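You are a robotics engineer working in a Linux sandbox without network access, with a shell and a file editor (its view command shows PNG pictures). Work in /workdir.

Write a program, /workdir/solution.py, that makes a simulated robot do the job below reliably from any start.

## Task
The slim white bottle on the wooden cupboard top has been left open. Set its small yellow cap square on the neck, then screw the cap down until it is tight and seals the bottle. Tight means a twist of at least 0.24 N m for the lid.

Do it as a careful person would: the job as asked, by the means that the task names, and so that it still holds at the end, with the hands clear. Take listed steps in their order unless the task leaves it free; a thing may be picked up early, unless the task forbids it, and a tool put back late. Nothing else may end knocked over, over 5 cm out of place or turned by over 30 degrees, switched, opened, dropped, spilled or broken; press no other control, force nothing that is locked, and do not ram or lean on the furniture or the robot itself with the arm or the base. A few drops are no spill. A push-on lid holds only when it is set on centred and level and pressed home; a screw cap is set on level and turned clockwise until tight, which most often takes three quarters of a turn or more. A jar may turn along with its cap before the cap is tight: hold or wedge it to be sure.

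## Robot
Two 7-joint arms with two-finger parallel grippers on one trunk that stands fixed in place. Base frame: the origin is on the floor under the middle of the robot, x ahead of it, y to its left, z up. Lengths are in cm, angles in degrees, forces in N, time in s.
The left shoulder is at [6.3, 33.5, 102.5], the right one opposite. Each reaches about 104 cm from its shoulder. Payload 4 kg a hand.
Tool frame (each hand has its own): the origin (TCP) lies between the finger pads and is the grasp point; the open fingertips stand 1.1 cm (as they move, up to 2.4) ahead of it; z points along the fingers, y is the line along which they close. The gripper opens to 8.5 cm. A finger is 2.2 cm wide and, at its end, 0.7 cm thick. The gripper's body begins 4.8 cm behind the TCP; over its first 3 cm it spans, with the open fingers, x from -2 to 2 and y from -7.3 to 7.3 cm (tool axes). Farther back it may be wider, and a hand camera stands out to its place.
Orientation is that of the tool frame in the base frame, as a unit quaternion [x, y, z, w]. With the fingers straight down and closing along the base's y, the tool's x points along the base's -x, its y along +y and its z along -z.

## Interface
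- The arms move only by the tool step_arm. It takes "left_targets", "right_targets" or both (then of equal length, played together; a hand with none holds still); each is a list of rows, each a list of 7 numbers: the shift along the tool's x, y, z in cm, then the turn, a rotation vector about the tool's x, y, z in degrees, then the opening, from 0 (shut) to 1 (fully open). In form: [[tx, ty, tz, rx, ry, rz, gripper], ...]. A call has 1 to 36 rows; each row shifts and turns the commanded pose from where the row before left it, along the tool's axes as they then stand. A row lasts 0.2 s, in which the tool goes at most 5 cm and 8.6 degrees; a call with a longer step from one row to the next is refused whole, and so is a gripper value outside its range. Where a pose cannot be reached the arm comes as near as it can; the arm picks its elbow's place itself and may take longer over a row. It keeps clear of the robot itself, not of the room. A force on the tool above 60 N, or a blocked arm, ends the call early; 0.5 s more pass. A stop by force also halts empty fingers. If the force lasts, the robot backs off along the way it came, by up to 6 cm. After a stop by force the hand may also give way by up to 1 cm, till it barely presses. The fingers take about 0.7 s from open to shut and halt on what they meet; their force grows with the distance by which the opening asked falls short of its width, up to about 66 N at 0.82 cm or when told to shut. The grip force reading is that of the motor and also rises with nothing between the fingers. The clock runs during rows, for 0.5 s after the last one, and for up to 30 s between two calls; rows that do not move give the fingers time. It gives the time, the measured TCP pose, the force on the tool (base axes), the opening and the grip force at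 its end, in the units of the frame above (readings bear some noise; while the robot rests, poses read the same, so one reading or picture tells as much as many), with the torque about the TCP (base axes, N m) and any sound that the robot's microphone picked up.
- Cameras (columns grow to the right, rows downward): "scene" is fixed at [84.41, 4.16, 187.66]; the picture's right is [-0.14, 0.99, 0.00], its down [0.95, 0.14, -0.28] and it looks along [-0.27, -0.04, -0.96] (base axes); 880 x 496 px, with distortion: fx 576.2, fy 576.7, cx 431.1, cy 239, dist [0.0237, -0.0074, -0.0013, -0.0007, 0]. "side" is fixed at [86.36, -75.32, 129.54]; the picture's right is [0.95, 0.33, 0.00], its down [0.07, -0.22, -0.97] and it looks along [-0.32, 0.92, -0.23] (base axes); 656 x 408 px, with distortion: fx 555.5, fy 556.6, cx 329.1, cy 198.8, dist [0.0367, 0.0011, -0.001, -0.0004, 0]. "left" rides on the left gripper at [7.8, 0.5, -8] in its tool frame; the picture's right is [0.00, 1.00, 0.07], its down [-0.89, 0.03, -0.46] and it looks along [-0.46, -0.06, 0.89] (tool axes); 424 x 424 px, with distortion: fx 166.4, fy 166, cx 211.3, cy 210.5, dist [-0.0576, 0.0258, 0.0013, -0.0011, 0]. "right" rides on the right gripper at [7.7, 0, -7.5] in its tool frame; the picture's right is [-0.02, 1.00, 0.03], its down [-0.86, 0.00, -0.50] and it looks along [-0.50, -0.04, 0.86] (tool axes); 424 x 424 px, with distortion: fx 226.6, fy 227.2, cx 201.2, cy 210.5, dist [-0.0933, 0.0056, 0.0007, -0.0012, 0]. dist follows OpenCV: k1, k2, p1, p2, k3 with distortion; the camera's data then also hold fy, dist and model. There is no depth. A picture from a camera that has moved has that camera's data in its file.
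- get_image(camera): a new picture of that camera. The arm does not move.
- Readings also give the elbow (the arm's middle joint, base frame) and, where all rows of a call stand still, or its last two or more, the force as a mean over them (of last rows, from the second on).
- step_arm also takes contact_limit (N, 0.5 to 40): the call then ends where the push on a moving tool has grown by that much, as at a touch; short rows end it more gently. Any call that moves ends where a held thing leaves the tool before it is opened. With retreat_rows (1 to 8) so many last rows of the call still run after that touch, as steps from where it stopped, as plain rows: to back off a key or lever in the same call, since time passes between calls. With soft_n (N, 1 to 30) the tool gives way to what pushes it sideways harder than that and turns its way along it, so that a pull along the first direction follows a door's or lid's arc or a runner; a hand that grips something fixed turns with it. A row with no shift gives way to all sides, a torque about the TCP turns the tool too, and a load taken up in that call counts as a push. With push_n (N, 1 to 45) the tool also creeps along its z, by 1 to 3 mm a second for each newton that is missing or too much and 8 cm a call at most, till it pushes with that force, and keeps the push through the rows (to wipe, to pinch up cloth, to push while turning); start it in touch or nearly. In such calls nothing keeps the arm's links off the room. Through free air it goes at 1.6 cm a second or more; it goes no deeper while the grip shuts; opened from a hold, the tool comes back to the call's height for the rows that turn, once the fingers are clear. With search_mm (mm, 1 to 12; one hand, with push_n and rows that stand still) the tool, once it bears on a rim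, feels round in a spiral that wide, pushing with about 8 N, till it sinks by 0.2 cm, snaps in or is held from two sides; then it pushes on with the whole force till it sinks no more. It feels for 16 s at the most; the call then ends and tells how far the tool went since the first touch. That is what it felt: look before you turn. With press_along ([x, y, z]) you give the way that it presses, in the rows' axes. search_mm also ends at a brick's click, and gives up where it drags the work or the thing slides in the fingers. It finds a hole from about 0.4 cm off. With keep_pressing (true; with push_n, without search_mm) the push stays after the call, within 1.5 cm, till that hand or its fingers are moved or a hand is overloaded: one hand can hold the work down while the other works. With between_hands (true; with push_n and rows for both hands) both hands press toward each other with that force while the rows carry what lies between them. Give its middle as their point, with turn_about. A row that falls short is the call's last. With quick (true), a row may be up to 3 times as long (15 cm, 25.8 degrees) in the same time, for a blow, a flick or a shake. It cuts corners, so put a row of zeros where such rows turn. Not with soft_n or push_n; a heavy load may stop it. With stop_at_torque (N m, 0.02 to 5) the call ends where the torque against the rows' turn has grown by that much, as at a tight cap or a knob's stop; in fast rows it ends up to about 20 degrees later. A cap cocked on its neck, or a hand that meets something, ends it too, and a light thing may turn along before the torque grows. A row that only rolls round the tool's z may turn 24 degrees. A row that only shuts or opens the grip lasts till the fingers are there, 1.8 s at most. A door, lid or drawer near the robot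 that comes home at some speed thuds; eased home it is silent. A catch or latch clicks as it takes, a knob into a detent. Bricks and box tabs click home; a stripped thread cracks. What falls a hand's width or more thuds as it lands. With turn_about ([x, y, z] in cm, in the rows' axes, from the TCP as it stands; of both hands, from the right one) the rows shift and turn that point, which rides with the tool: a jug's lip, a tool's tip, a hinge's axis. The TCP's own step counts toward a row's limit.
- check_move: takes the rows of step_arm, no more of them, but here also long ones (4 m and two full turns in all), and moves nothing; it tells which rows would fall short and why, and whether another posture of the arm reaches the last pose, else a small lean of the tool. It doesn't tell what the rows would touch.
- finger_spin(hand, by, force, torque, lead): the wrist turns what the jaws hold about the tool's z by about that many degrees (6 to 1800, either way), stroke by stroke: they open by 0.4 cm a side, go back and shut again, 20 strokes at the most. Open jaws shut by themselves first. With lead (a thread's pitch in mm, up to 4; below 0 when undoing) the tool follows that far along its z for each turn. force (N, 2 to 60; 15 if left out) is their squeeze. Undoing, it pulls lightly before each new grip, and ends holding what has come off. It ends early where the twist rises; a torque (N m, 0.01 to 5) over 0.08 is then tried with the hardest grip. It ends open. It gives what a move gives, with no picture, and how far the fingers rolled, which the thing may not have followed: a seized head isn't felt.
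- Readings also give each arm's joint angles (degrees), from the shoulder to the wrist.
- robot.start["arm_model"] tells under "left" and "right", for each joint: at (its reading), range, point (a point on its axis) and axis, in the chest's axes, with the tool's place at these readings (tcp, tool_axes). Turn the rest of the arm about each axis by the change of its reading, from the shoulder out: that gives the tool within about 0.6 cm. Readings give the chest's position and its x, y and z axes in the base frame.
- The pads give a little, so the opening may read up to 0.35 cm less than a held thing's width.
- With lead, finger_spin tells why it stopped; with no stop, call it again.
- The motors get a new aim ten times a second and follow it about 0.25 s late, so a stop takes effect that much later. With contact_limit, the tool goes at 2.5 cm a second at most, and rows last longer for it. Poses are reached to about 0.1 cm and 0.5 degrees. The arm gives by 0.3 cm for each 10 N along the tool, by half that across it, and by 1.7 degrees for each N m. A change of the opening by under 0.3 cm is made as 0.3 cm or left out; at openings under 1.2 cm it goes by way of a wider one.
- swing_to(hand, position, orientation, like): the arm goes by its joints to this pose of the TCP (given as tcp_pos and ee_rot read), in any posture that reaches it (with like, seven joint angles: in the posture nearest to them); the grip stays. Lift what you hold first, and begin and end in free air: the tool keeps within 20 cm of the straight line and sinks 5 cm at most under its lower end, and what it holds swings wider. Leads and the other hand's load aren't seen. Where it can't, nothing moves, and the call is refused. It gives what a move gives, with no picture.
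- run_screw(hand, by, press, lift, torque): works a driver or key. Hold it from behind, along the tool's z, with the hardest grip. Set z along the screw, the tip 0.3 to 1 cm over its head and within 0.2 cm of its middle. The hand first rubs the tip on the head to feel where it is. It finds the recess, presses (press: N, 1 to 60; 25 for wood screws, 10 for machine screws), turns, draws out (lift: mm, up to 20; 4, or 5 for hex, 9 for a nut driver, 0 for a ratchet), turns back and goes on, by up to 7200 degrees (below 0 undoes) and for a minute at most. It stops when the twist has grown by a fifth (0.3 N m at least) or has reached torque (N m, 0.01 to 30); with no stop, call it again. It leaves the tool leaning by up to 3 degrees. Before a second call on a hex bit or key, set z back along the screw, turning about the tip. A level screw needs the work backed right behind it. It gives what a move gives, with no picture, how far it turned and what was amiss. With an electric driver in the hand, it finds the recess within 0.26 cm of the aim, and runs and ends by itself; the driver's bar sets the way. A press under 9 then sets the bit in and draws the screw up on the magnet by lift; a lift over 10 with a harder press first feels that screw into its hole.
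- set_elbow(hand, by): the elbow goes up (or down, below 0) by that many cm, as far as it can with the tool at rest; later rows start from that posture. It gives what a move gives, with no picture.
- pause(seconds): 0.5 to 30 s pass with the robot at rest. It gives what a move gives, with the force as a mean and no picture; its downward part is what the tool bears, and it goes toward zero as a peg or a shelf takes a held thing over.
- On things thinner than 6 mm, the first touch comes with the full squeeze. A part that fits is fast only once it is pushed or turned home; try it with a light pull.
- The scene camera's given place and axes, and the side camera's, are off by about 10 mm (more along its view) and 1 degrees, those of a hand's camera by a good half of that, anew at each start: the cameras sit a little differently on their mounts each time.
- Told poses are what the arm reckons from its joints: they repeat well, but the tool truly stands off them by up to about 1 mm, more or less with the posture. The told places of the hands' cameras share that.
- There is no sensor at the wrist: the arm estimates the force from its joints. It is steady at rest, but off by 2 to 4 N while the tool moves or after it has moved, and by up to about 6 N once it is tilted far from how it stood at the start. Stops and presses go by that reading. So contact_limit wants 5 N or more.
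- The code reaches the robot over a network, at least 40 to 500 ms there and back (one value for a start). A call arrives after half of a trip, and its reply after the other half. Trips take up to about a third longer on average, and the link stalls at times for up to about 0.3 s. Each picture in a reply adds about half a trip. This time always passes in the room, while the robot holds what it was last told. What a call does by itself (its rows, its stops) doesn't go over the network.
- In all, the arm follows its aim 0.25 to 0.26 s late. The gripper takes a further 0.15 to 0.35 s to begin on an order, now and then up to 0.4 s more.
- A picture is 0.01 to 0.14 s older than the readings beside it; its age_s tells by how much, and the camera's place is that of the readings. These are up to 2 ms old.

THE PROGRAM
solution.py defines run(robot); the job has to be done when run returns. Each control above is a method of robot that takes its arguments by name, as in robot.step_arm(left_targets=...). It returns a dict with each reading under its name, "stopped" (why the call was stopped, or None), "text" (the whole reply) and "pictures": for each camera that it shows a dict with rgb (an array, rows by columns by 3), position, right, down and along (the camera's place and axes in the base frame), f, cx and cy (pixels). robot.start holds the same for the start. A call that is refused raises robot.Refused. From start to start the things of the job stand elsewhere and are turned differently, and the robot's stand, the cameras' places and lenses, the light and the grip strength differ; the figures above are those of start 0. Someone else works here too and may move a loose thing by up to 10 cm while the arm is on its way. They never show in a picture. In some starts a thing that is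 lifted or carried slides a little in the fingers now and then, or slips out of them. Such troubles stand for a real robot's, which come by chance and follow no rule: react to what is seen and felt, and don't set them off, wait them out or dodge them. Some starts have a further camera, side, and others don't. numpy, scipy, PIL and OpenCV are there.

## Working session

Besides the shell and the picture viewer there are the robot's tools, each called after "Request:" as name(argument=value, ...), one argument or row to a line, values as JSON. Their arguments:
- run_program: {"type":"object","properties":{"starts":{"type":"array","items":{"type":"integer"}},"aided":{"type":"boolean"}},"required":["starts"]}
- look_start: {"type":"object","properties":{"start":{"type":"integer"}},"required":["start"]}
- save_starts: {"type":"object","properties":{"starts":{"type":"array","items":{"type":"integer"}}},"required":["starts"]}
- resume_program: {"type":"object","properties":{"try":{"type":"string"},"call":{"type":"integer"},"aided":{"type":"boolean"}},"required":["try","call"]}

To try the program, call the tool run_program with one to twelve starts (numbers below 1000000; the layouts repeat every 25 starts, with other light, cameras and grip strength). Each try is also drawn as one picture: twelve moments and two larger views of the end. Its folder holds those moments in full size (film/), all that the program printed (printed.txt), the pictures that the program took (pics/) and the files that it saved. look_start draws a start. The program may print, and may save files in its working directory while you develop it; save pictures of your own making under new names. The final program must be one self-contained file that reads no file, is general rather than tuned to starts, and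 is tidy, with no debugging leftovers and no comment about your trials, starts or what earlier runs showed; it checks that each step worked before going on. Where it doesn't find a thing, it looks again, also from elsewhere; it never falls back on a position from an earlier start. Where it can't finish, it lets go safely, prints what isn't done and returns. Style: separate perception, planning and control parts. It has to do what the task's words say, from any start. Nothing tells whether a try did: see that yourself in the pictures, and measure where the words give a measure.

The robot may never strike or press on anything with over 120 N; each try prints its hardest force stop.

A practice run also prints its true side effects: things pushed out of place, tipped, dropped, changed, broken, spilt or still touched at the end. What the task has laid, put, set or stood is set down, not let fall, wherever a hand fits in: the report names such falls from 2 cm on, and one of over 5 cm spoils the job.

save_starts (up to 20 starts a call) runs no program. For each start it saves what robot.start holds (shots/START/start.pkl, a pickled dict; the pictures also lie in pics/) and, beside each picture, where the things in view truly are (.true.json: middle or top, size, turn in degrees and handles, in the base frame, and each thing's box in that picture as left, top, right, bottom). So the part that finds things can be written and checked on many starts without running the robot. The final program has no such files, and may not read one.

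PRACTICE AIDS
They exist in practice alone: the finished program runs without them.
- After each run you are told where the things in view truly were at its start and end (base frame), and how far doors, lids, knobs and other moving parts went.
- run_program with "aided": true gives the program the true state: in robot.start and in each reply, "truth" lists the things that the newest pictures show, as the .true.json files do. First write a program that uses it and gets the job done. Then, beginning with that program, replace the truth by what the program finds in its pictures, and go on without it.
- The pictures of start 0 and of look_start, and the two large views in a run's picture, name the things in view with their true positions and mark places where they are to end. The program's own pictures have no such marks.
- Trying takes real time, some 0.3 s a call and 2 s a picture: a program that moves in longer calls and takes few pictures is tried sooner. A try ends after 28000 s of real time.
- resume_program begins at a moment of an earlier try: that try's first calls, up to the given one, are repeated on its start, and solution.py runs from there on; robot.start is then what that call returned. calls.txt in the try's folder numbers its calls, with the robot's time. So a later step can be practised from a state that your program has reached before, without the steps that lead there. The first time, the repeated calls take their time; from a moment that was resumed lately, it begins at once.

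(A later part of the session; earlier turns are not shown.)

Request:
run_program(
  starts=[64,65,66,67,68,69,70,71,72,73,74,75],
)

```text
start 64: the program ran to its end; ended at 218 s after 110 calls; force stops 0; side effects: none; picture: runs/053_start64/film.png
truly, at the start (base frame, cm): micellar water bottle middle [68.2, -1.0, 98.0], turned 8.0 degrees; teaspoon middle [54.1, -35.3, 92.1], turned -174.0 degrees; lid middle [76.1, 10.7, 98.8], turned -120.0 degrees
truly, at the end (base frame, cm): micellar water bottle middle [68.2, -1.0, 98.0], turned 8.0 degrees; lid middle [68.2, -1.0, 104.1], turned 140.0 degrees; lid middle [76.1, 10.7, 98.8], turned -120.0 degrees; lid middle [77.8, 5.2, 98.8], turned -125.0 degrees; oil dropper bottle middle [76.1, 10.7, 95.4], turned -120.0 degrees; oil dropper bottle middle [77.8, 5.2, 95.4], turned -125.0 degrees; scent diffuser mist key middle [82.7, 24.1, 95.1], slid to -0.0 (shut 0.0, open 0.2); scent diffuser lid middle [91.1, 26.2, 104.2], turned to -0.0 degrees (shut 0.0, open 80.0); scent diffuser middle [89.4, 26.4, 96.6], turned -96.0 degrees; teaspoon middle [54.1, -35.3, 92.1], turned -174.0 degrees
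truly, parts that move: scent diffuser mist key slides from 0 (shut) to 2 (open) mm: -0 at the start, -0 to -0 on the way, -0 at the end; scent diffuser lid turns from 0 (shut) to 80 (open) degrees: -0 at the start, -0 to -0 on the way, -0 at the end
The cap is tight: 0.52 N m after 272 degrees.
Done: the bottle stands closed in its place.

start 65: the program ran to its end; ended at 270 s after 157 calls; force stops 0; side effects: none; picture: runs/053_start65/film.png
truly, at the start (base frame, cm): micellar water bottle middle [84.3, 4.1, 98.4], turned 20.0 degrees; teaspoon middle [66.4, -18.1, 92.5], turned 157.0 degrees; mug middle [66.6, -38.1, 96.5], turned -54.0 degrees; scent diffuser mist key middle [73.8, 43.3, 95.5], slid to -0.0 (shut 0.0, open 0.2)
truly, at the end (base frame, cm): micellar water bottle middle [84.2, 4.1, 98.4], turned 18.0 degrees; lid middle [84.2, 4.1, 104.5], turned 164.0 degrees; scent diffuser mist key middle [73.8, 43.3, 95.5], slid to -0.0 (shut 0.0, open 0.2); teaspoon middle [66.4, -18.1, 92.5], turned 157.0 degrees; scent diffuser lid middle [81.6, 47.2, 104.6], turned to -0.0 degrees (shut 0.0, open 80.0); scent diffuser middle [79.8, 47.0, 97.0], turned -83.0 degrees; lid middle [101.2, 26.3, 99.2], turned -111.0 degrees; mug middle [66.6, -38.1, 96.5], turned -54.0 degrees; lid middle [99.8, 33.0, 99.2], turned -68.0 degrees; oil dropper bottle middle [101.2, 26.3, 95.8], turned -111.0 degrees
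truly, parts that move: scent diffuser mist key slides from 0 (shut) to 2 (open) mm: -0 at the start, -0 to -0 on the way, -0 at the end; scent diffuser lid turns from 0 (shut) to 80 (open) degrees: -0 at the start, -0 to -0 on the way, -0 at the end; kettle lid turns from 0 (shut) to 82 (open) degrees: -0 at the start, -0 to -0 on the way, -0 at the end
The cap is tight: 0.43 N m after 273 degrees.
Done: the bottle stands closed in its place.

start 66: the program ran to its end; ended at 205 s after 118 calls; force stops 0; side effects: none; picture: runs/053_start66/film.png
truly, at the start (base frame, cm): micellar water bottle middle [78.2, 10.4, 97.2], turned 29.0 degrees; teaspoon middle [67.8, -22.3, 91.3], turned -165.0 degrees; mug middle [62.0, -34.8, 95.3], turned -146.0 degrees
truly, at the end (base frame, cm): micellar water bottle middle [78.3, 10.3, 97.2], turned 36.0 degrees; lid middle [78.3, 10.3, 103.3], turned -143.0 degrees; lid middle [93.5, 12.9, 98.0], turned -49.0 degrees; lid middle [93.8, 19.5, 98.0], turned -103.0 degrees; scent diffuser mist key middle [77.5, 38.5, 94.3], slid to -0.0 (shut 0.0, open 0.2); oil dropper bottle middle [93.5, 12.9, 94.6], turned -49.0 degrees; scent diffuser lid middle [85.4, 42.2, 103.4], turned to -0.0 degrees (shut 0.0, open 80.0); oil dropper bottle middle [93.8, 19.5, 94.6], turned -103.0 degrees; teaspoon middle [67.8, -22.3, 91.3], turned -165.0 degrees; scent diffuser middle [83.6, 42.1, 95.8], turned -85.0 degrees; mug middle [62.0, -34.8, 95.3], turned -146.0 degrees
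truly, parts that move: scent diffuser mist key slides from 0 (shut) to 2 (open) mm: -0 at the start, -0 to -0 on the way, -0 at the end; scent diffuser lid turns from 0 (shut) to 80 (open) degrees: -0 at the start, -0 to -0 on the way, -0 at the end; kettle lid turns from 0 (shut) to 82 (open) degrees: -0 at the start, -0 to -0 on the way, -0 at the end; kettle switch turns from 0 (shut) to 14 (open) degrees: 0 at the start, 0 to 0 on the way, 0 at the end
The cap is tight: 0.50 N m after 275 degrees.
Done: the bottle stands closed in its place.

start 67: the program ran to its end; ended at 235 s after 123 calls; force stops 0; side effects: none; picture: runs/053_start67/film.png
truly, at the start (base frame, cm): micellar water bottle middle [81.1, 9.2, 97.6], turned -48.0 degrees; teaspoon middle [57.8, -28.1, 91.7], turned 133.0 degrees; mug middle [54.2, -39.4, 95.7], turned -63.0 degrees; lid middle [63.9, -5.0, 91.9], turned 102.0 degrees
truly, at the end (base frame, cm): micellar water bottle middle [81.1, 9.2, 97.6], turned -47.0 degrees; lid middle [81.1, 9.2, 103.7], turned -163.0 degrees; scent diffuser mist key middle [77.7, 34.0, 94.7], slid to -0.0 (shut 0.0, open 0.2); scent diffuser lid middle [85.9, 37.0, 103.8], turned to -0.0 degrees (shut 0.0, open 80.0); scent diffuser middle [84.1, 37.0, 96.2], turned -90.0 degrees; teaspoon middle [57.8, -28.1, 91.7], turned 133.0 degrees; lid middle [100.8, 14.0, 98.4], turned -65.0 degrees; mug middle [54.2, -39.4, 95.7], turned -63.0 degrees; lid middle [102.1, 19.5, 98.4], turned -80.0 degrees; oil dropper bottle middle [100.8, 14.0, 95.0], turned -65.0 degrees; camomile box middle [96.7, 18.7, 146.0], turned -93.0 degrees; scent diffuser plug middle [104.6, 28.0, 102.5], turned -90.0 degrees; mint tea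 box middle [97.0, 6.9, 146.0], turned -95.0 degrees; oil dropper bottle middle [102.1, 19.5, 95.0], turned -80.0 degrees
truly, parts that move: scent diffuser mist key slides from 0 (shut) to 2 (open) mm: -0 at the start, -0 to -0 on the way, -0 at the end; scent diffuser lid turns from 0 (shut) to 80 (open) degrees: -0 at the start, -0 to -0 on the way, -0 at the end; kettle lid turns from 0 (shut) to 82 (open) degrees: -0 at the start, -0 to -0 on the way, -0 at the end
The cap is tight: 0.57 N m after 272 degrees.
Done: the bottle stands closed in its place.

start 68: the program ran to its end; ended at 196 s after 98 calls; force stops 0; side effects: none; picture: runs/053_start68/film.png
truly, at the start (base frame, cm): micellar water bottle middle [54.3, 6.0, 97.6], turned 16.0 degrees; teaspoon middle [65.7, -29.8, 91.7], turned 176.0 degrees; mug middle [63.5, -39.7, 95.7], turned -102.0 degrees; lid middle [77.5, -11.2, 91.9], turned 101.0 degrees
truly, at the end (base frame, cm): micellar water bottle middle [54.3, 5.9, 97.6], turned 16.0 degrees; lid middle [54.3, 5.9, 103.7], turned -179.0 degrees; lid middle [90.0, 14.8, 98.4], turned -80.0 degrees; lid middle [89.6, 9.2, 98.4], turned -87.0 degrees; scent diffuser mist key middle [81.8, 28.6, 94.7], slid to -0.0 (shut 0.0, open 0.2); scent diffuser lid middle [90.1, 31.3, 103.8], turned to -0.0 degrees (shut 0.0, open 80.0); oil dropper bottle middle [90.0, 14.8, 95.0], turned -80.0 degrees; oil dropper bottle middle [89.6, 9.2, 95.0], turned -87.0 degrees; scent diffuser middle [88.3, 31.4, 96.2], turned -92.0 degrees; teaspoon middle [65.7, -29.8, 91.7], turned 176.0 degrees; mug middle [63.5, -39.7, 95.7], turned -102.0 degrees
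truly, parts that move: scent diffuser mist key slides from 0 (shut) to 2 (open) mm: -0 at the start, -0 to -0 on the way, -0 at the end; scent diffuser lid turns from 0 (shut) to 80 (open) degrees: -0 at the start, -0 to -0 on the way, -0 at the end
The cap is tight: 0.48 N m after 272 degrees.
Done: the bottle stands closed in its place.

start 69: the program ran to its end; ended at 219 s after 123 calls; force stops 0; side effects: none; picture: runs/053_start69/film.png
truly, at the start (base frame, cm): micellar water bottle middle [63.5, 8.9, 98.5], turned -19.0 degrees; air conditioner control warmer key middle [9.0, 56.0, 128.8], slid to -0.0 (shut 0.0, open 0.2)
truly, at the end (base frame, cm): micellar water bottle middle [63.6, 8.8, 98.5], turned -22.0 degrees; lid middle [63.6, 8.8, 104.6], turned -159.0 degrees; lid middle [87.5, 24.0, 99.3], turned -42.0 degrees; lid middle [86.1, 29.3, 99.3], turned -45.0 degrees; oil dropper bottle middle [87.5, 24.0, 95.8], turned -42.0 degrees; oil dropper bottle middle [86.1, 29.3, 95.8], turned -45.0 degrees; scent diffuser mist key middle [79.4, 42.2, 95.5], slid to -0.0 (shut 0.0, open 0.2); scent diffuser lid middle [87.2, 46.2, 104.6], turned to -0.0 degrees (shut 0.0, open 80.0); teaspoon middle [73.1, -20.4, 92.5], turned -157.0 degrees; scent diffuser middle [85.4, 45.9, 97.0], turned -83.0 degrees; mug middle [76.2, -29.1, 96.6], turned -129.0 degrees
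truly, parts that move: air conditioner control warmer key slides from 0 (shut) to 2 (open) mm: -0 at the start, -0 to -0 on the way, -0 at the end; scent diffuser mist key slides from 0 (shut) to 2 (open) mm: -0 at the start, -0 to -0 on the way, -0 at the end; scent diffuser lid turns from 0 (shut) to 80 (open) degrees: -0 at the start, -0 to -0 on the way, -0 at the end
The cap is tight: 0.51 N m after 273 degrees.
Done: the bottle stands closed in its place.

start 70: the program ran to its end; ended at 186 s after 109 calls; force stops 0; side effects: none; picture: runs/053_start70/film.png
truly, at the start (base frame, cm): micellar water bottle middle [59.5, 5.4, 98.1], turned -90.0 degrees; teaspoon middle [58.8, -27.3, 92.2], turned -176.0 degrees; lid middle [69.2, 4.6, 92.4], turned 148.0 degrees; mug middle [64.4, -37.1, 96.2], turned -89.0 degrees
truly, at the end (base frame, cm): micellar water bottle middle [59.6, 5.4, 98.1], turned -91.0 degrees; lid middle [59.6, 5.4, 104.2], turned -138.0 degrees; lid middle [89.0, 21.4, 98.9], turned -116.0 degrees; lid middle [86.9, 26.4, 98.9], turned -90.0 degrees; oil dropper bottle middle [89.0, 21.4, 95.5], turned -116.0 degrees; oil dropper bottle middle [86.9, 26.4, 95.5], turned -90.0 degrees; scent diffuser mist key middle [75.9, 39.7, 95.2], slid to -0.0 (shut 0.0, open 0.2); scent diffuser lid middle [83.8, 43.4, 104.3], turned to -0.0 degrees (shut 0.0, open 80.0); teaspoon middle [58.8, -27.3, 92.2], turned -176.0 degrees; scent diffuser middle [82.1, 43.2, 96.7], turned -85.0 degrees; mug middle [64.4, -37.1, 96.2], turned -89.0 degrees; mint tea box middle [97.4, 14.3, 146.5], turned -90.0 degrees
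truly, parts that move: scent diffuser mist key slides from 0 (shut) to 2 (open) mm: -0 at the start, -0 to -0 on the way, -0 at the end; scent diffuser lid turns from 0 (shut) to 80 (open) degrees: -0 at the start, -0 to -0 on the way, -0 at the end; kettle lid turns from 0 (shut) to 82 (open) degrees: -0 at the start, -0 to -0 on the way, -0 at the end
The cap is tight: 0.44 N m after 273 degrees.
Done: the bottle stands closed in its place.

start 71: the program ran to its end; ended at 222 s after 113 calls; force stops 0; side effects: none; picture: runs/053_start71/film.png
truly, at the start (base frame, cm): micellar water bottle middle [72.4, 7.3, 97.4], turned 63.0 degrees; mug middle [65.5, -21.2, 95.5], turned -140.0 degrees; teaspoon middle [72.7, -12.7, 91.4], turned 175.0 degrees
truly, at the end (base frame, cm): micellar water bottle middle [72.4, 7.4, 97.4], turned 66.0 degrees; lid middle [72.4, 7.4, 103.5], turned -158.0 degrees; teaspoon middle [72.7, -12.7, 91.4], turned 175.0 degrees; lid middle [93.0, 29.5, 98.2], turned -45.0 degrees; mug middle [65.5, -21.2, 95.5], turned -140.0 degrees; oil dropper bottle middle [93.0, 29.5, 94.7], turned -45.0 degrees; lid middle [94.0, 35.4, 98.2], turned -104.0 degrees; oil dropper bottle middle [94.0, 35.4, 94.7], turned -104.0 degrees
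truly, parts that move: kettle lid turns from 0 (shut) to 82 (open) degrees: -0 at the start, -0 to -0 on the way, -0 at the end; scent diffuser mist key slides from 0 (shut) to 2 (open) mm: -0 at the start, -0 to -0 on the way, -0 at the end
The cap is tight: 0.51 N m after 273 degrees.
Done: the bottle stands closed in its place.

start 72: the program ran to its end; ended at 216 s after 102 calls; force stops 0; side effects: none; picture: runs/053_start72/film.png
truly, at the start (base frame, cm): micellar water bottle middle [68.0, 2.8, 97.2], turned 152.0 degrees; teaspoon middle [55.6, -33.3, 91.2], turned -160.0 degrees; mug middle [51.4, -45.6, 95.3], turned -143.0 degrees; lid middle [67.1, -7.0, 91.4], turned 32.0 degrees
truly, at the end (base frame, cm): micellar water bottle middle [68.1, 2.9, 97.2], turned 152.0 degrees; lid middle [68.1, 2.9, 103.3], turned 119.0 degrees; lid middle [80.1, 13.7, 98.0], turned -64.0 degrees; lid middle [79.3, 7.3, 98.0], turned -111.0 degrees; oil dropper bottle middle [80.1, 13.7, 94.5], turned -64.0 degrees; oil dropper bottle middle [79.3, 7.3, 94.5], turned -111.0 degrees; scent diffuser mist key middle [81.1, 27.1, 94.2], slid to -0.0 (shut 0.0, open 0.2); scent diffuser lid middle [89.5, 29.5, 103.3], turned to -0.0 degrees (shut 0.0, open 80.0); scent diffuser middle [87.8, 29.6, 95.7], turned -94.0 degrees; teaspoon middle [55.6, -33.3, 91.2], turned -160.0 degrees
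truly, parts that move: scent diffuser mist key slides from 0 (shut) to 2 (open) mm: -0 at the start, -0 to -0 on the way, -0 at the end; scent diffuser lid turns from 0 (shut) to 80 (open) degrees: -0 at the start, -0 to -0 on the way, -0 at the end; kettle lid turns from 0 (shut) to 82 (open) degrees: -0 at the start, -0 to -0 on the way, -0 at the end
The cap is tight: 0.51 N m after 273 degrees.
Done: the bottle stands closed in its place.

start 73: the program ran to its end; ended at 193 s after 108 calls; force stops 0; side effects: none; picture: runs/053_start73/film.png
truly, at the start (base frame, cm): micellar water bottle middle [88.6, 8.2, 97.6], turned -89.0 degrees; teaspoon middle [58.6, -25.2, 91.6], turned 150.0 degrees; mug middle [55.4, -36.5, 95.7], turned -120.0 degrees
truly, at the end (base frame, cm): micellar water bottle middle [88.5, 8.2, 97.6], turned -93.0 degrees; lid middle [88.5, 8.2, 103.7], turned -154.0 degrees; scent diffuser mist key middle [83.9, 34.4, 94.6], slid to -0.0 (shut 0.0, open 0.2); scent diffuser lid middle [92.2, 36.9, 103.7], turned to -0.0 degrees (shut 0.0, open 80.0); teaspoon middle [58.6, -25.2, 91.6], turned 150.0 degrees; mug middle [55.4, -36.5, 95.7], turned -120.0 degrees; scent diffuser middle [90.5, 37.0, 96.1], turned -93.0 degrees
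truly, parts that move: scent diffuser mist key slides from 0 (shut) to 2 (open) mm: -0 at the start, -0 to -0 on the way, -0 at the end; scent diffuser lid turns from 0 (shut) to 80 (open) degrees: -0 at the start, -0 to -0 on the way, -0 at the end
The cap is tight: 0.46 N m after 271 degrees.
Done: the bottle stands closed in its place.

start 74: the program ran to its end; ended at 179 s after 106 calls; force stops 0; side effects: none; picture: runs/053_start74/film.png
truly, at the start (base frame, cm): micellar water bottle middle [63.4, 2.3, 97.9], turned 6.0 degrees; teaspoon middle [60.5, -22.7, 91.9], turned 153.0 degrees; lid middle [75.8, 21.2, 98.7], turned -93.0 degrees; lid middle [75.7, 27.2, 98.7], turned -78.0 degrees; mug middle [61.4, -33.4, 96.0], turned -81.0 degrees; oil dropper bottle middle [75.8, 21.2, 95.2], turned -93.0 degrees; oil dropper bottle middle [75.7, 27.2, 95.2], turned -78.0 degrees
truly, at the end (base frame, cm): micellar water bottle middle [63.3, 2.3, 97.9], turned -2.0 degrees; lid middle [63.3, 2.3, 104.0], turned 153.0 degrees; lid middle [75.8, 21.2, 98.7], turned -93.0 degrees; lid middle [75.7, 27.2, 98.7], turned -78.0 degrees; oil dropper bottle middle [75.8, 21.2, 95.2], turned -93.0 degrees; oil dropper bottle middle [75.7, 27.2, 95.2], turned -78.0 degrees; scent diffuser mist key middle [77.4, 40.0, 94.9], slid to -0.0 (shut 0.0, open 0.2); teaspoon middle [60.5, -22.7, 91.9], turned 153.0 degrees; scent diffuser lid middle [85.3, 43.9, 104.0], turned to -0.0 degrees (shut 0.0, open 80.0); mug middle [61.4, -33.4, 96.0], turned -81.0 degrees; scent diffuser middle [83.5, 43.7, 96.4], turned -84.0 degrees; mint tea box middle [99.5, 15.1, 143.5], turned -89.0 degrees
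truly, parts that move: scent diffuser mist key slides from 0 (shut) to 2 (open) mm: -0 at the start, -0 to -0 on the way, -0 at the end; scent diffuser lid turns from 0 (shut) to 80 (open) degrees: -0 at the start, -0 to -0 on the way, -0 at the end
The cap is tight: 0.44 N m after 279 degrees.
Done: the bottle stands closed in its place.

start 75: the program ran to its end; ended at 204 s after 105 calls; force stops 0; side effects: none; picture: runs/053_start75/film.png
truly, at the start (base frame, cm): micellar water bottle middle [87.6, -4.3, 97.8], turned -103.0 degrees; teaspoon middle [65.6, -31.9, 91.8], turned 155.0 degrees
truly, at the end (base frame, cm): micellar water bottle middle [87.6, -4.2, 97.8], turned -106.0 degrees; scent diffuser mist key middle [82.5, 28.4, 94.8], slid to -0.0 (shut 0.0, open 0.2); lid middle [87.6, -4.2, 103.9], turned -123.0 degrees; scent diffuser lid middle [90.6, 31.5, 103.9], turned to -0.0 degrees (shut 0.0, open 80.0); lid middle [95.9, 4.4, 98.6], turned -135.0 degrees; scent diffuser middle [88.9, 31.5, 96.3], turned -89.0 degrees; lid middle [97.3, 10.2, 98.6], turned -130.0 degrees; oil dropper bottle middle [95.9, 4.4, 95.1], turned -135.0 degrees; oil dropper bottle middle [97.3, 10.2, 95.1], turned -130.0 degrees; teaspoon middle [65.6, -31.9, 91.8], turned 155.0 degrees
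truly, parts that move: scent diffuser mist key slides from 0 (shut) to 2 (open) mm: -0 at the start, -0 to -0 on the way, -0 at the end; scent diffuser lid turns from 0 (shut) to 80 (open) degrees: -0 at the start, -0 to -0 on the way, -0 at the end
The cap is tight: 0.50 N m after 273 degrees.
Done: the bottle stands closed in its place.
```

View /workdir/runs/053_start65/film.png

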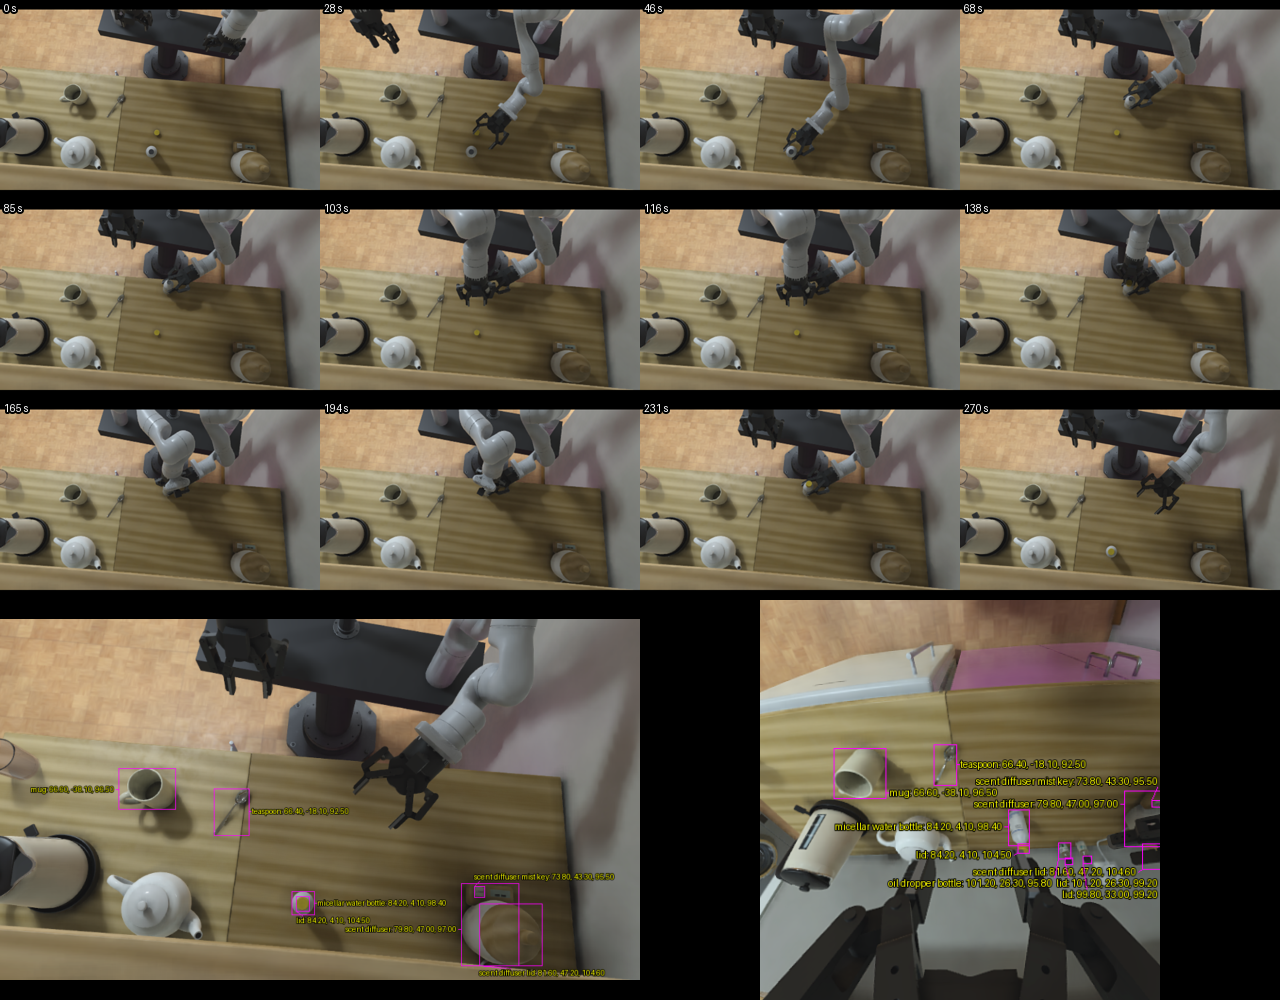

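Request:
run_program(
  starts=[76,77,78,79,80,81,82,83,84,85,86,87],
)

```text
start 76: the program ran to its end; ended at 228 s after 119 calls; force stops 0; side effects: none; picture: runs/054_start76/film.png
truly, at the start (base frame, cm): micellar water bottle middle [60.0, 2.9, 97.8], turned 114.0 degrees; teaspoon middle [69.5, -26.4, 91.8], turned 162.0 degrees; lid middle [71.6, -1.7, 92.0], turned 57.0 degrees
truly, at the end (base frame, cm): micellar water bottle middle [60.1, 2.7, 97.8], turned 116.0 degrees; lid middle [60.1, 2.7, 103.9], turned 139.0 degrees; lid middle [86.5, 16.7, 98.6], turned -57.0 degrees; lid middle [87.3, 23.2, 98.6], turned -123.0 degrees; oil dropper bottle middle [86.5, 16.7, 95.1], turned -57.0 degrees; oil dropper bottle middle [87.3, 23.2, 95.1], turned -123.0 degrees; scent diffuser mist key middle [81.6, 35.8, 94.8], slid to -0.0 (shut 0.0, open 0.2); scent diffuser lid middle [89.5, 39.4, 103.9], turned to -0.0 degrees (shut 0.0, open 80.0); scent diffuser middle [87.8, 39.3, 96.3], turned -86.0 degrees; teaspoon middle [69.5, -26.4, 91.8], turned 162.0 degrees
truly, parts that move: scent diffuser mist key slides from 0 (shut) to 2 (open) mm: -0 at the start, -0 to -0 on the way, -0 at the end; scent diffuser lid turns from 0 (shut) to 80 (open) degrees: -0 at the start, -0 to -0 on the way, -0 at the end
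The cap is tight: 0.49 N m after 274 degrees.
Done: the bottle stands closed in its place.

start 77: the program ran to its end; ended at 160 s after 97 calls; force stops 0; side effects: none; picture: runs/054_start77/film.png
truly, at the start (base frame, cm): micellar water bottle middle [67.0, 5.4, 97.3], turned 44.0 degrees; lid middle [77.4, 24.4, 98.1], turned -121.0 degrees; lid middle [78.3, 17.6, 98.1], turned -78.0 degrees; teaspoon middle [66.4, -25.9, 91.3], turned 172.0 degrees; oil dropper bottle middle [77.4, 24.4, 94.6], turned -121.0 degrees; oil dropper bottle middle [78.3, 17.6, 94.6], turned -78.0 degrees; mug middle [68.0, -35.2, 95.4], turned -40.0 degrees
truly, at the end (base frame, cm): micellar water bottle middle [67.0, 5.4, 97.3], turned 42.0 degrees; lid middle [67.0, 5.4, 103.4], turned -177.0 degrees; lid middle [78.3, 17.6, 98.1], turned -78.0 degrees; lid middle [77.4, 24.4, 98.1], turned -121.0 degrees; oil dropper bottle middle [78.3, 17.6, 94.6], turned -78.0 degrees; oil dropper bottle middle [77.4, 24.4, 94.6], turned -121.0 degrees; scent diffuser mist key middle [77.7, 37.2, 94.3], slid to -0.0 (shut 0.0, open 0.2); scent diffuser lid middle [85.7, 40.6, 103.4], turned to -0.0 degrees (shut 0.0, open 80.0); scent diffuser middle [83.9, 40.5, 95.8], turned -87.0 degrees; teaspoon middle [66.4, -25.9, 91.3], turned 172.0 degrees; mug middle [68.0, -35.2, 95.4], turned -40.0 degrees; mint tea box middle [98.4, 11.2, 145.6], turned -92.0 degrees; camomile box middle [97.4, 22.9, 145.6], turned -90.0 degrees
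truly, parts that move: scent diffuser mist key slides from 0 (shut) to 2 (open) mm: -0 at the start, -0 to -0 on the way, -0 at the end; scent diffuser lid turns from 0 (shut) to 80 (open) degrees: -0 at the start, -0 to -0 on the way, -0 at the end
The cap is tight: 0.50 N m after 273 degrees.
Done: the bottle stands closed in its place.

start 78: the program ran to its end; ended at 210 s after 105 calls; force stops 0; side effects: none; picture: runs/054_start78/film.png
truly, at the start (base frame, cm): micellar water bottle middle [56.9, -15.5, 97.7], turned -128.0 degrees; teaspoon middle [56.1, -35.9, 91.7], turned -180.0 degrees; mug middle [54.4, -45.6, 95.8], turned -80.0 degrees; lid middle [81.0, 6.0, 98.5], turned -82.0 degrees; lid middle [75.2, -10.4, 91.9], turned 65.0 degrees; oil dropper bottle middle [81.0, 6.0, 95.0], turned -82.0 degrees; lid middle [82.9, 10.8, 98.5], turned -151.0 degrees; oil dropper bottle middle [82.9, 10.8, 95.0], turned -151.0 degrees
truly, at the end (base frame, cm): micellar water bottle middle [56.9, -15.6, 97.7], turned -136.0 degrees; lid middle [56.9, -15.6, 103.8], turned 136.0 degrees; lid middle [81.0, 6.0, 98.5], turned -82.0 degrees; lid middle [82.9, 10.8, 98.5], turned -151.0 degrees; oil dropper bottle middle [81.0, 6.0, 95.0], turned -82.0 degrees; oil dropper bottle middle [82.9, 10.8, 95.0], turned -151.0 degrees; scent diffuser mist key middle [84.3, 24.7, 94.7], slid to -0.0 (shut 0.0, open 0.2); scent diffuser lid middle [92.8, 26.7, 103.8], turned to -0.0 degrees (shut 0.0, open 80.0); scent diffuser middle [91.1, 26.9, 96.2], turned -96.0 degrees; teaspoon middle [56.1, -35.9, 91.7], turned -180.0 degrees
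truly, parts that move: scent diffuser mist key slides from 0 (shut) to 2 (open) mm: -0 at the start, -0 to -0 on the way, -0 at the end; scent diffuser lid turns from 0 (shut) to 80 (open) degrees: -0 at the start, -0 to -0 on the way, -0 at the end
The cap is tight: 0.45 N m after 277 degrees.
Done: the bottle stands closed in its place.

start 79: the program ran to its end; ended at 228 s after 149 calls; force stops 0; side effects: none; picture: runs/054_start79/film.png
truly, at the start (base frame, cm): micellar water bottle middle [71.8, -2.4, 98.2], turned -174.0 degrees; air conditioner control warmer key middle [14.4, 51.1, 128.6], slid to -0.0 (shut 0.0, open 0.2)
truly, at the end (base frame, cm): micellar water bottle middle [71.7, -2.5, 98.2], turned -176.0 degrees; lid middle [71.7, -2.5, 104.3], turned 130.0 degrees; lid middle [90.1, 17.6, 99.0], turned -31.0 degrees; lid middle [91.1, 10.9, 99.0], turned -113.0 degrees; scent diffuser mist key middle [83.1, 30.7, 95.3], slid to -0.0 (shut 0.0, open 0.2); oil dropper bottle middle [90.1, 17.6, 95.6], turned -31.0 degrees; oil dropper bottle middle [91.1, 10.9, 95.6], turned -113.0 degrees; scent diffuser lid middle [91.2, 33.9, 104.4], turned to -0.0 degrees (shut 0.0, open 80.0); scent diffuser middle [89.4, 33.8, 96.8], turned -89.0 degrees; teaspoon middle [71.2, -28.8, 92.3], turned -178.0 degrees
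truly, parts that move: air conditioner control warmer key slides from 0 (shut) to 2 (open) mm: -0 at the start, -0 to -0 on the way, -0 at the end; scent diffuser mist key slides from 0 (shut) to 2 (open) mm: -0 at the start, -0 to -0 on the way, -0 at the end; scent diffuser lid turns from 0 (shut) to 80 (open) degrees: -0 at the start, -0 to -0 on the way, -0 at the end
The cap is tight: 0.49 N m after 273 degrees.
Done: the bottle stands closed in its place.

start 80: the program ran to its end; ended at 205 s after 104 calls; force stops 0; side effects: none; picture: runs/054_start80/film.png
truly, at the start (base frame, cm): micellar water bottle middle [84.3, -19.4, 96.9], turned -2.0 degrees
truly, at the end (base frame, cm): micellar water bottle middle [84.4, -19.4, 96.9], turned 0.0 degrees; scent diffuser mist key middle [85.2, 25.2, 93.9], slid to -0.0 (shut 0.0, open 0.2); scent diffuser lid middle [93.3, 28.3, 103.0], turned to -0.0 degrees (shut 0.0, open 80.0); scent diffuser middle [91.6, 28.3, 95.4], turned -89.0 degrees; lid middle [84.4, -19.4, 103.0], turned -180.0 degrees; lid middle [100.3, 7.9, 97.7], turned -49.0 degrees; lid middle [100.6, 2.8, 97.7], turned -95.0 degrees; oil dropper bottle middle [100.3, 7.9, 94.2], turned -49.0 degrees; oil dropper bottle middle [100.6, 2.8, 94.2], turned -95.0 degrees
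truly, parts that move: scent diffuser mist key slides from 0 (shut) to 2 (open) mm: -0 at the start, -0 to -0 on the way, -0 at the end; scent diffuser lid turns from 0 (shut) to 80 (open) degrees: -0 at the start, -0 to -0 on the way, -0 at the end
The cap is tight: 0.55 N m after 271 degrees.
Done: the bottle stands closed in its place.

start 81: the program ran to its end; ended at 202 s after 111 calls; force stops 0; side effects: none; picture: runs/054_start81/film.png
truly, at the start (base frame, cm): micellar water bottle middle [89.9, -15.8, 97.3], turned 10.0 degrees; teaspoon middle [59.2, -30.1, 91.4], turned 158.0 degrees
truly, at the end (base frame, cm): micellar water bottle middle [89.9, -15.8, 97.3], turned 10.0 degrees; scent diffuser mist key middle [84.3, 28.2, 94.4], slid to -0.0 (shut 0.0, open 0.2); scent diffuser lid middle [92.7, 30.7, 103.5], turned to -0.0 degrees (shut 0.0, open 80.0); scent diffuser middle [90.9, 30.8, 95.9], turned -93.0 degrees; lid middle [99.1, 9.4, 98.1], turned -57.0 degrees; lid middle [98.3, 3.8, 98.1], turned -77.0 degrees; teaspoon middle [59.2, -30.1, 91.4], turned 158.0 degrees; lid middle [89.9, -15.8, 103.4], turned 180.0 degrees; oil dropper bottle middle [99.1, 9.4, 94.7], turned -57.0 degrees; oil dropper bottle middle [98.3, 3.8, 94.7], turned -77.0 degrees
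truly, parts that move: scent diffuser mist key slides from 0 (shut) to 2 (open) mm: -0 at the start, -0 to -0 on the way, -0 at the end; scent diffuser lid turns from 0 (shut) to 80 (open) degrees: -0 at the start, -0 to -0 on the way, -0 at the end
The cap is tight: 0.54 N m after 273 degrees.
Done: the bottle stands closed in its place.

start 82: the program ran to its end; ended at 192 s after 104 calls; force stops 0; side effects: none; picture: runs/054_start82/film.png
truly, at the start (base frame, cm): micellar water bottle middle [86.0, -21.0, 96.9], turned 83.0 degrees; teaspoon middle [62.1, -42.7, 91.0], turned -179.0 degrees
truly, at the end (base frame, cm): micellar water bottle middle [86.2, -21.0, 96.9], turned 88.0 degrees; scent diffuser mist key middle [86.2, 17.4, 94.0], slid to -0.0 (shut 0.0, open 0.2); scent diffuser lid middle [94.7, 19.7, 103.1], turned to -0.0 degrees (shut 0.0, open 80.0); scent diffuser middle [92.9, 19.8, 95.5], turned -95.0 degrees; lid middle [86.2, -21.0, 103.0], turned 150.0 degrees
truly, parts that move: scent diffuser mist key slides from 0 (shut) to 2 (open) mm: -0 at the start, -0 to -0 on the way, -0 at the end; scent diffuser lid turns from 0 (shut) to 80 (open) degrees: -0 at the start, -0 to -0 on the way, -0 at the end
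The cap is tight: 0.45 N m after 272 degrees.
Done: the bottle stands closed in its place.

start 83: the program ran to its end; ended at 199 s after 101 calls; force stops 0; side effects: none; picture: runs/054_start83/film.png
truly, at the start (base frame, cm): micellar water bottle middle [76.2, -17.6, 98.4], turned -46.0 degrees; teaspoon middle [58.2, -34.1, 92.5], turned 176.0 degrees; mug middle [59.0, -47.6, 96.5], turned -128.0 degrees; lid middle [66.1, -19.1, 92.7], turned 83.0 degrees
truly, at the end (base frame, cm): micellar water bottle middle [76.3, -17.6, 98.4], turned -49.0 degrees; scent diffuser mist key middle [81.1, 24.6, 95.5], slid to -0.0 (shut 0.0, open 0.2); lid middle [87.3, 4.9, 99.2], turned -119.0 degrees; scent diffuser lid middle [89.6, 26.8, 104.6], turned to -0.0 degrees (shut 0.0, open 80.0); lid middle [89.7, 10.4, 99.2], turned -125.0 degrees; oil dropper bottle middle [87.3, 4.9, 95.8], turned -119.0 degrees; oil dropper bottle middle [89.7, 10.4, 95.8], turned -125.0 degrees; scent diffuser middle [87.8, 27.0, 97.0], turned -95.0 degrees; lid middle [76.3, -17.6, 104.5], turned 176.0 degrees; teaspoon middle [58.2, -34.1, 92.5], turned 176.0 degrees; scent diffuser plug middle [107.5, 16.2, 103.3], turned -95.0 degrees
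truly, parts that move: scent diffuser mist key slides from 0 (shut) to 2 (open) mm: -0 at the start, -0 to -0 on the way, -0 at the end; scent diffuser lid turns from 0 (shut) to 80 (open) degrees: -0 at the start, -0 to -0 on the way, -0 at the end
The cap is tight: 0.46 N m after 275 degrees.
Done: the bottle stands closed in its place.

start 84: the program ran to its end; ended at 204 s after 106 calls; force stops 0; side effects: none; picture: runs/054_start84/film.png
truly, at the start (base frame, cm): micellar water bottle middle [83.5, -11.7, 96.7], turned 134.0 degrees; teaspoon middle [58.5, -36.4, 90.7], turned -151.0 degrees
truly, at the end (base frame, cm): micellar water bottle middle [83.6, -11.7, 96.7], turned 133.0 degrees; scent diffuser mist key middle [83.1, 25.3, 93.7], slid to -0.0 (shut 0.0, open 0.2); scent diffuser lid middle [91.5, 27.4, 102.8], turned to -0.0 degrees (shut 0.0, open 80.0); lid middle [83.6, -11.7, 102.8], turned 151.0 degrees; scent diffuser middle [89.8, 27.6, 95.2], turned -96.0 degrees
truly, parts that move: scent diffuser mist key slides from 0 (shut) to 2 (open) mm: -0 at the start, -0 to -0 on the way, -0 at the end; scent diffuser lid turns from 0 (shut) to 80 (open) degrees: -0 at the start, -0 to -0 on the way, -0 at the end
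The cap is tight: 0.56 N m after 272 degrees.
Done: the bottle stands closed in its place.

start 85: the program ran to its end; ended at 268 s after 131 calls; force stops 0; side effects: none; picture: runs/054_start85/film.png
truly, at the start (base frame, cm): micellar water bottle middle [77.8, 10.6, 97.4], turned -45.0 degrees; teaspoon middle [56.9, -28.3, 91.4], turned -162.0 degrees; lid middle [71.1, -1.5, 91.6], turned 41.0 degrees
truly, at the end (base frame, cm): micellar water bottle middle [77.5, 10.8, 97.4], turned -47.0 degrees; lid middle [77.5, 10.8, 103.5], turned 132.0 degrees; lid middle [87.2, 19.2, 98.2], turned -139.0 degrees; lid middle [88.1, 12.5, 98.2], turned -117.0 degrees; oil dropper bottle middle [87.2, 19.2, 94.7], turned -139.0 degrees; oil dropper bottle middle [88.1, 12.5, 94.7], turned -117.0 degrees; scent diffuser mist key middle [84.3, 33.0, 94.4], slid to -0.0 (shut 0.0, open 0.2); scent diffuser lid middle [92.6, 35.5, 103.5], turned to -0.0 degrees (shut 0.0, open 80.0); teaspoon middle [56.9, -28.3, 91.4], turned -162.0 degrees; scent diffuser middle [90.9, 35.6, 95.9], turned -94.0 degrees
truly, parts that move: scent diffuser mist key slides from 0 (shut) to 2 (open) mm: -0 at the start, -0 to -0 on the way, -0 at the end; scent diffuser lid turns from 0 (shut) to 80 (open) degrees: -0 at the start, -0 to -0 on the way, -0 at the end; kettle lid turns from 0 (shut) to 82 (open) degrees: -0 at the start, -0 to -0 on the way, -0 at the end
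The cap is tight: 0.51 N m after 271 degrees.
Done: the bottle stands closed in its place.

start 86: the program ran to its end; ended at 210 s after 104 calls; force stops 0; side effects: none; picture: runs/054_start86/film.png
truly, at the start (base frame, cm): micellar water bottle middle [87.5, -18.7, 97.5], turned 22.0 degrees; mug middle [59.4, -49.0, 95.6], turned -104.0 degrees; teaspoon middle [65.3, -39.8, 91.6], turned 146.0 degrees
truly, at the end (base frame, cm): micellar water bottle middle [87.6, -18.7, 97.5], turned 20.0 degrees; scent diffuser mist key middle [87.3, 21.1, 94.6], slid to -0.0 (shut 0.0, open 0.2); scent diffuser lid middle [95.6, 23.6, 103.7], turned to -0.0 degrees (shut 0.0, open 80.0); lid middle [96.1, 6.4, 98.3], turned -64.0 degrees; lid middle [94.8, 0.7, 98.3], turned -48.0 degrees; scent diffuser middle [93.9, 23.7, 96.1], turned -93.0 degrees; oil dropper bottle middle [96.1, 6.4, 94.9], turned -64.0 degrees; oil dropper bottle middle [94.8, 0.7, 94.9], turned -48.0 degrees; lid middle [87.6, -18.7, 103.6], turned 175.0 degrees
truly, parts that move: scent diffuser mist key slides from 0 (shut) to 2 (open) mm: -0 at the start, -0 to -0 on the way, -0 at the end; scent diffuser lid turns from 0 (shut) to 80 (open) degrees: -0 at the start, -0 to -0 on the way, -0 at the end
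The cap is tight: 0.45 N m after 274 degrees.
Done: the bottle stands closed in its place.

start 87: the program ran to its end; ended at 175 s after 103 calls; force stops 0; side effects: none; picture: runs/054_start87/film.png
truly, at the start (base frame, cm): micellar water bottle middle [73.5, -3.8, 96.9], turned 40.0 degrees; teaspoon middle [63.5, -36.7, 91.0], turned 166.0 degrees; lid middle [75.1, -18.8, 91.2], turned 112.0 degrees; mug middle [64.3, -55.3, 95.0], turned -125.0 degrees
truly, at the end (base frame, cm): micellar water bottle middle [73.4, -3.9, 96.9], turned 32.0 degrees; lid middle [73.4, -3.9, 103.0], turned -152.0 degrees; scent diffuser mist key middle [86.9, 22.8, 94.0], slid to -0.0 (shut 0.0, open 0.2); scent diffuser lid middle [95.2, 25.5, 103.1], turned to -0.0 degrees (shut 0.0, open 80.0); scent diffuser middle [93.4, 25.6, 95.5], turned -92.0 degrees; lid middle [103.9, 8.1, 97.7], turned -69.0 degrees
truly, parts that move: scent diffuser mist key slides from 0 (shut) to 2 (open) mm: -0 at the start, -0 to -0 on the way, -0 at the end; scent diffuser lid turns from 0 (shut) to 80 (open) degrees: -0 at the start, -0 to -0 on the way, -0 at the end
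The cap is tight: 0.46 N m after 275 degrees.
Done: the bottle stands closed in its place.
```

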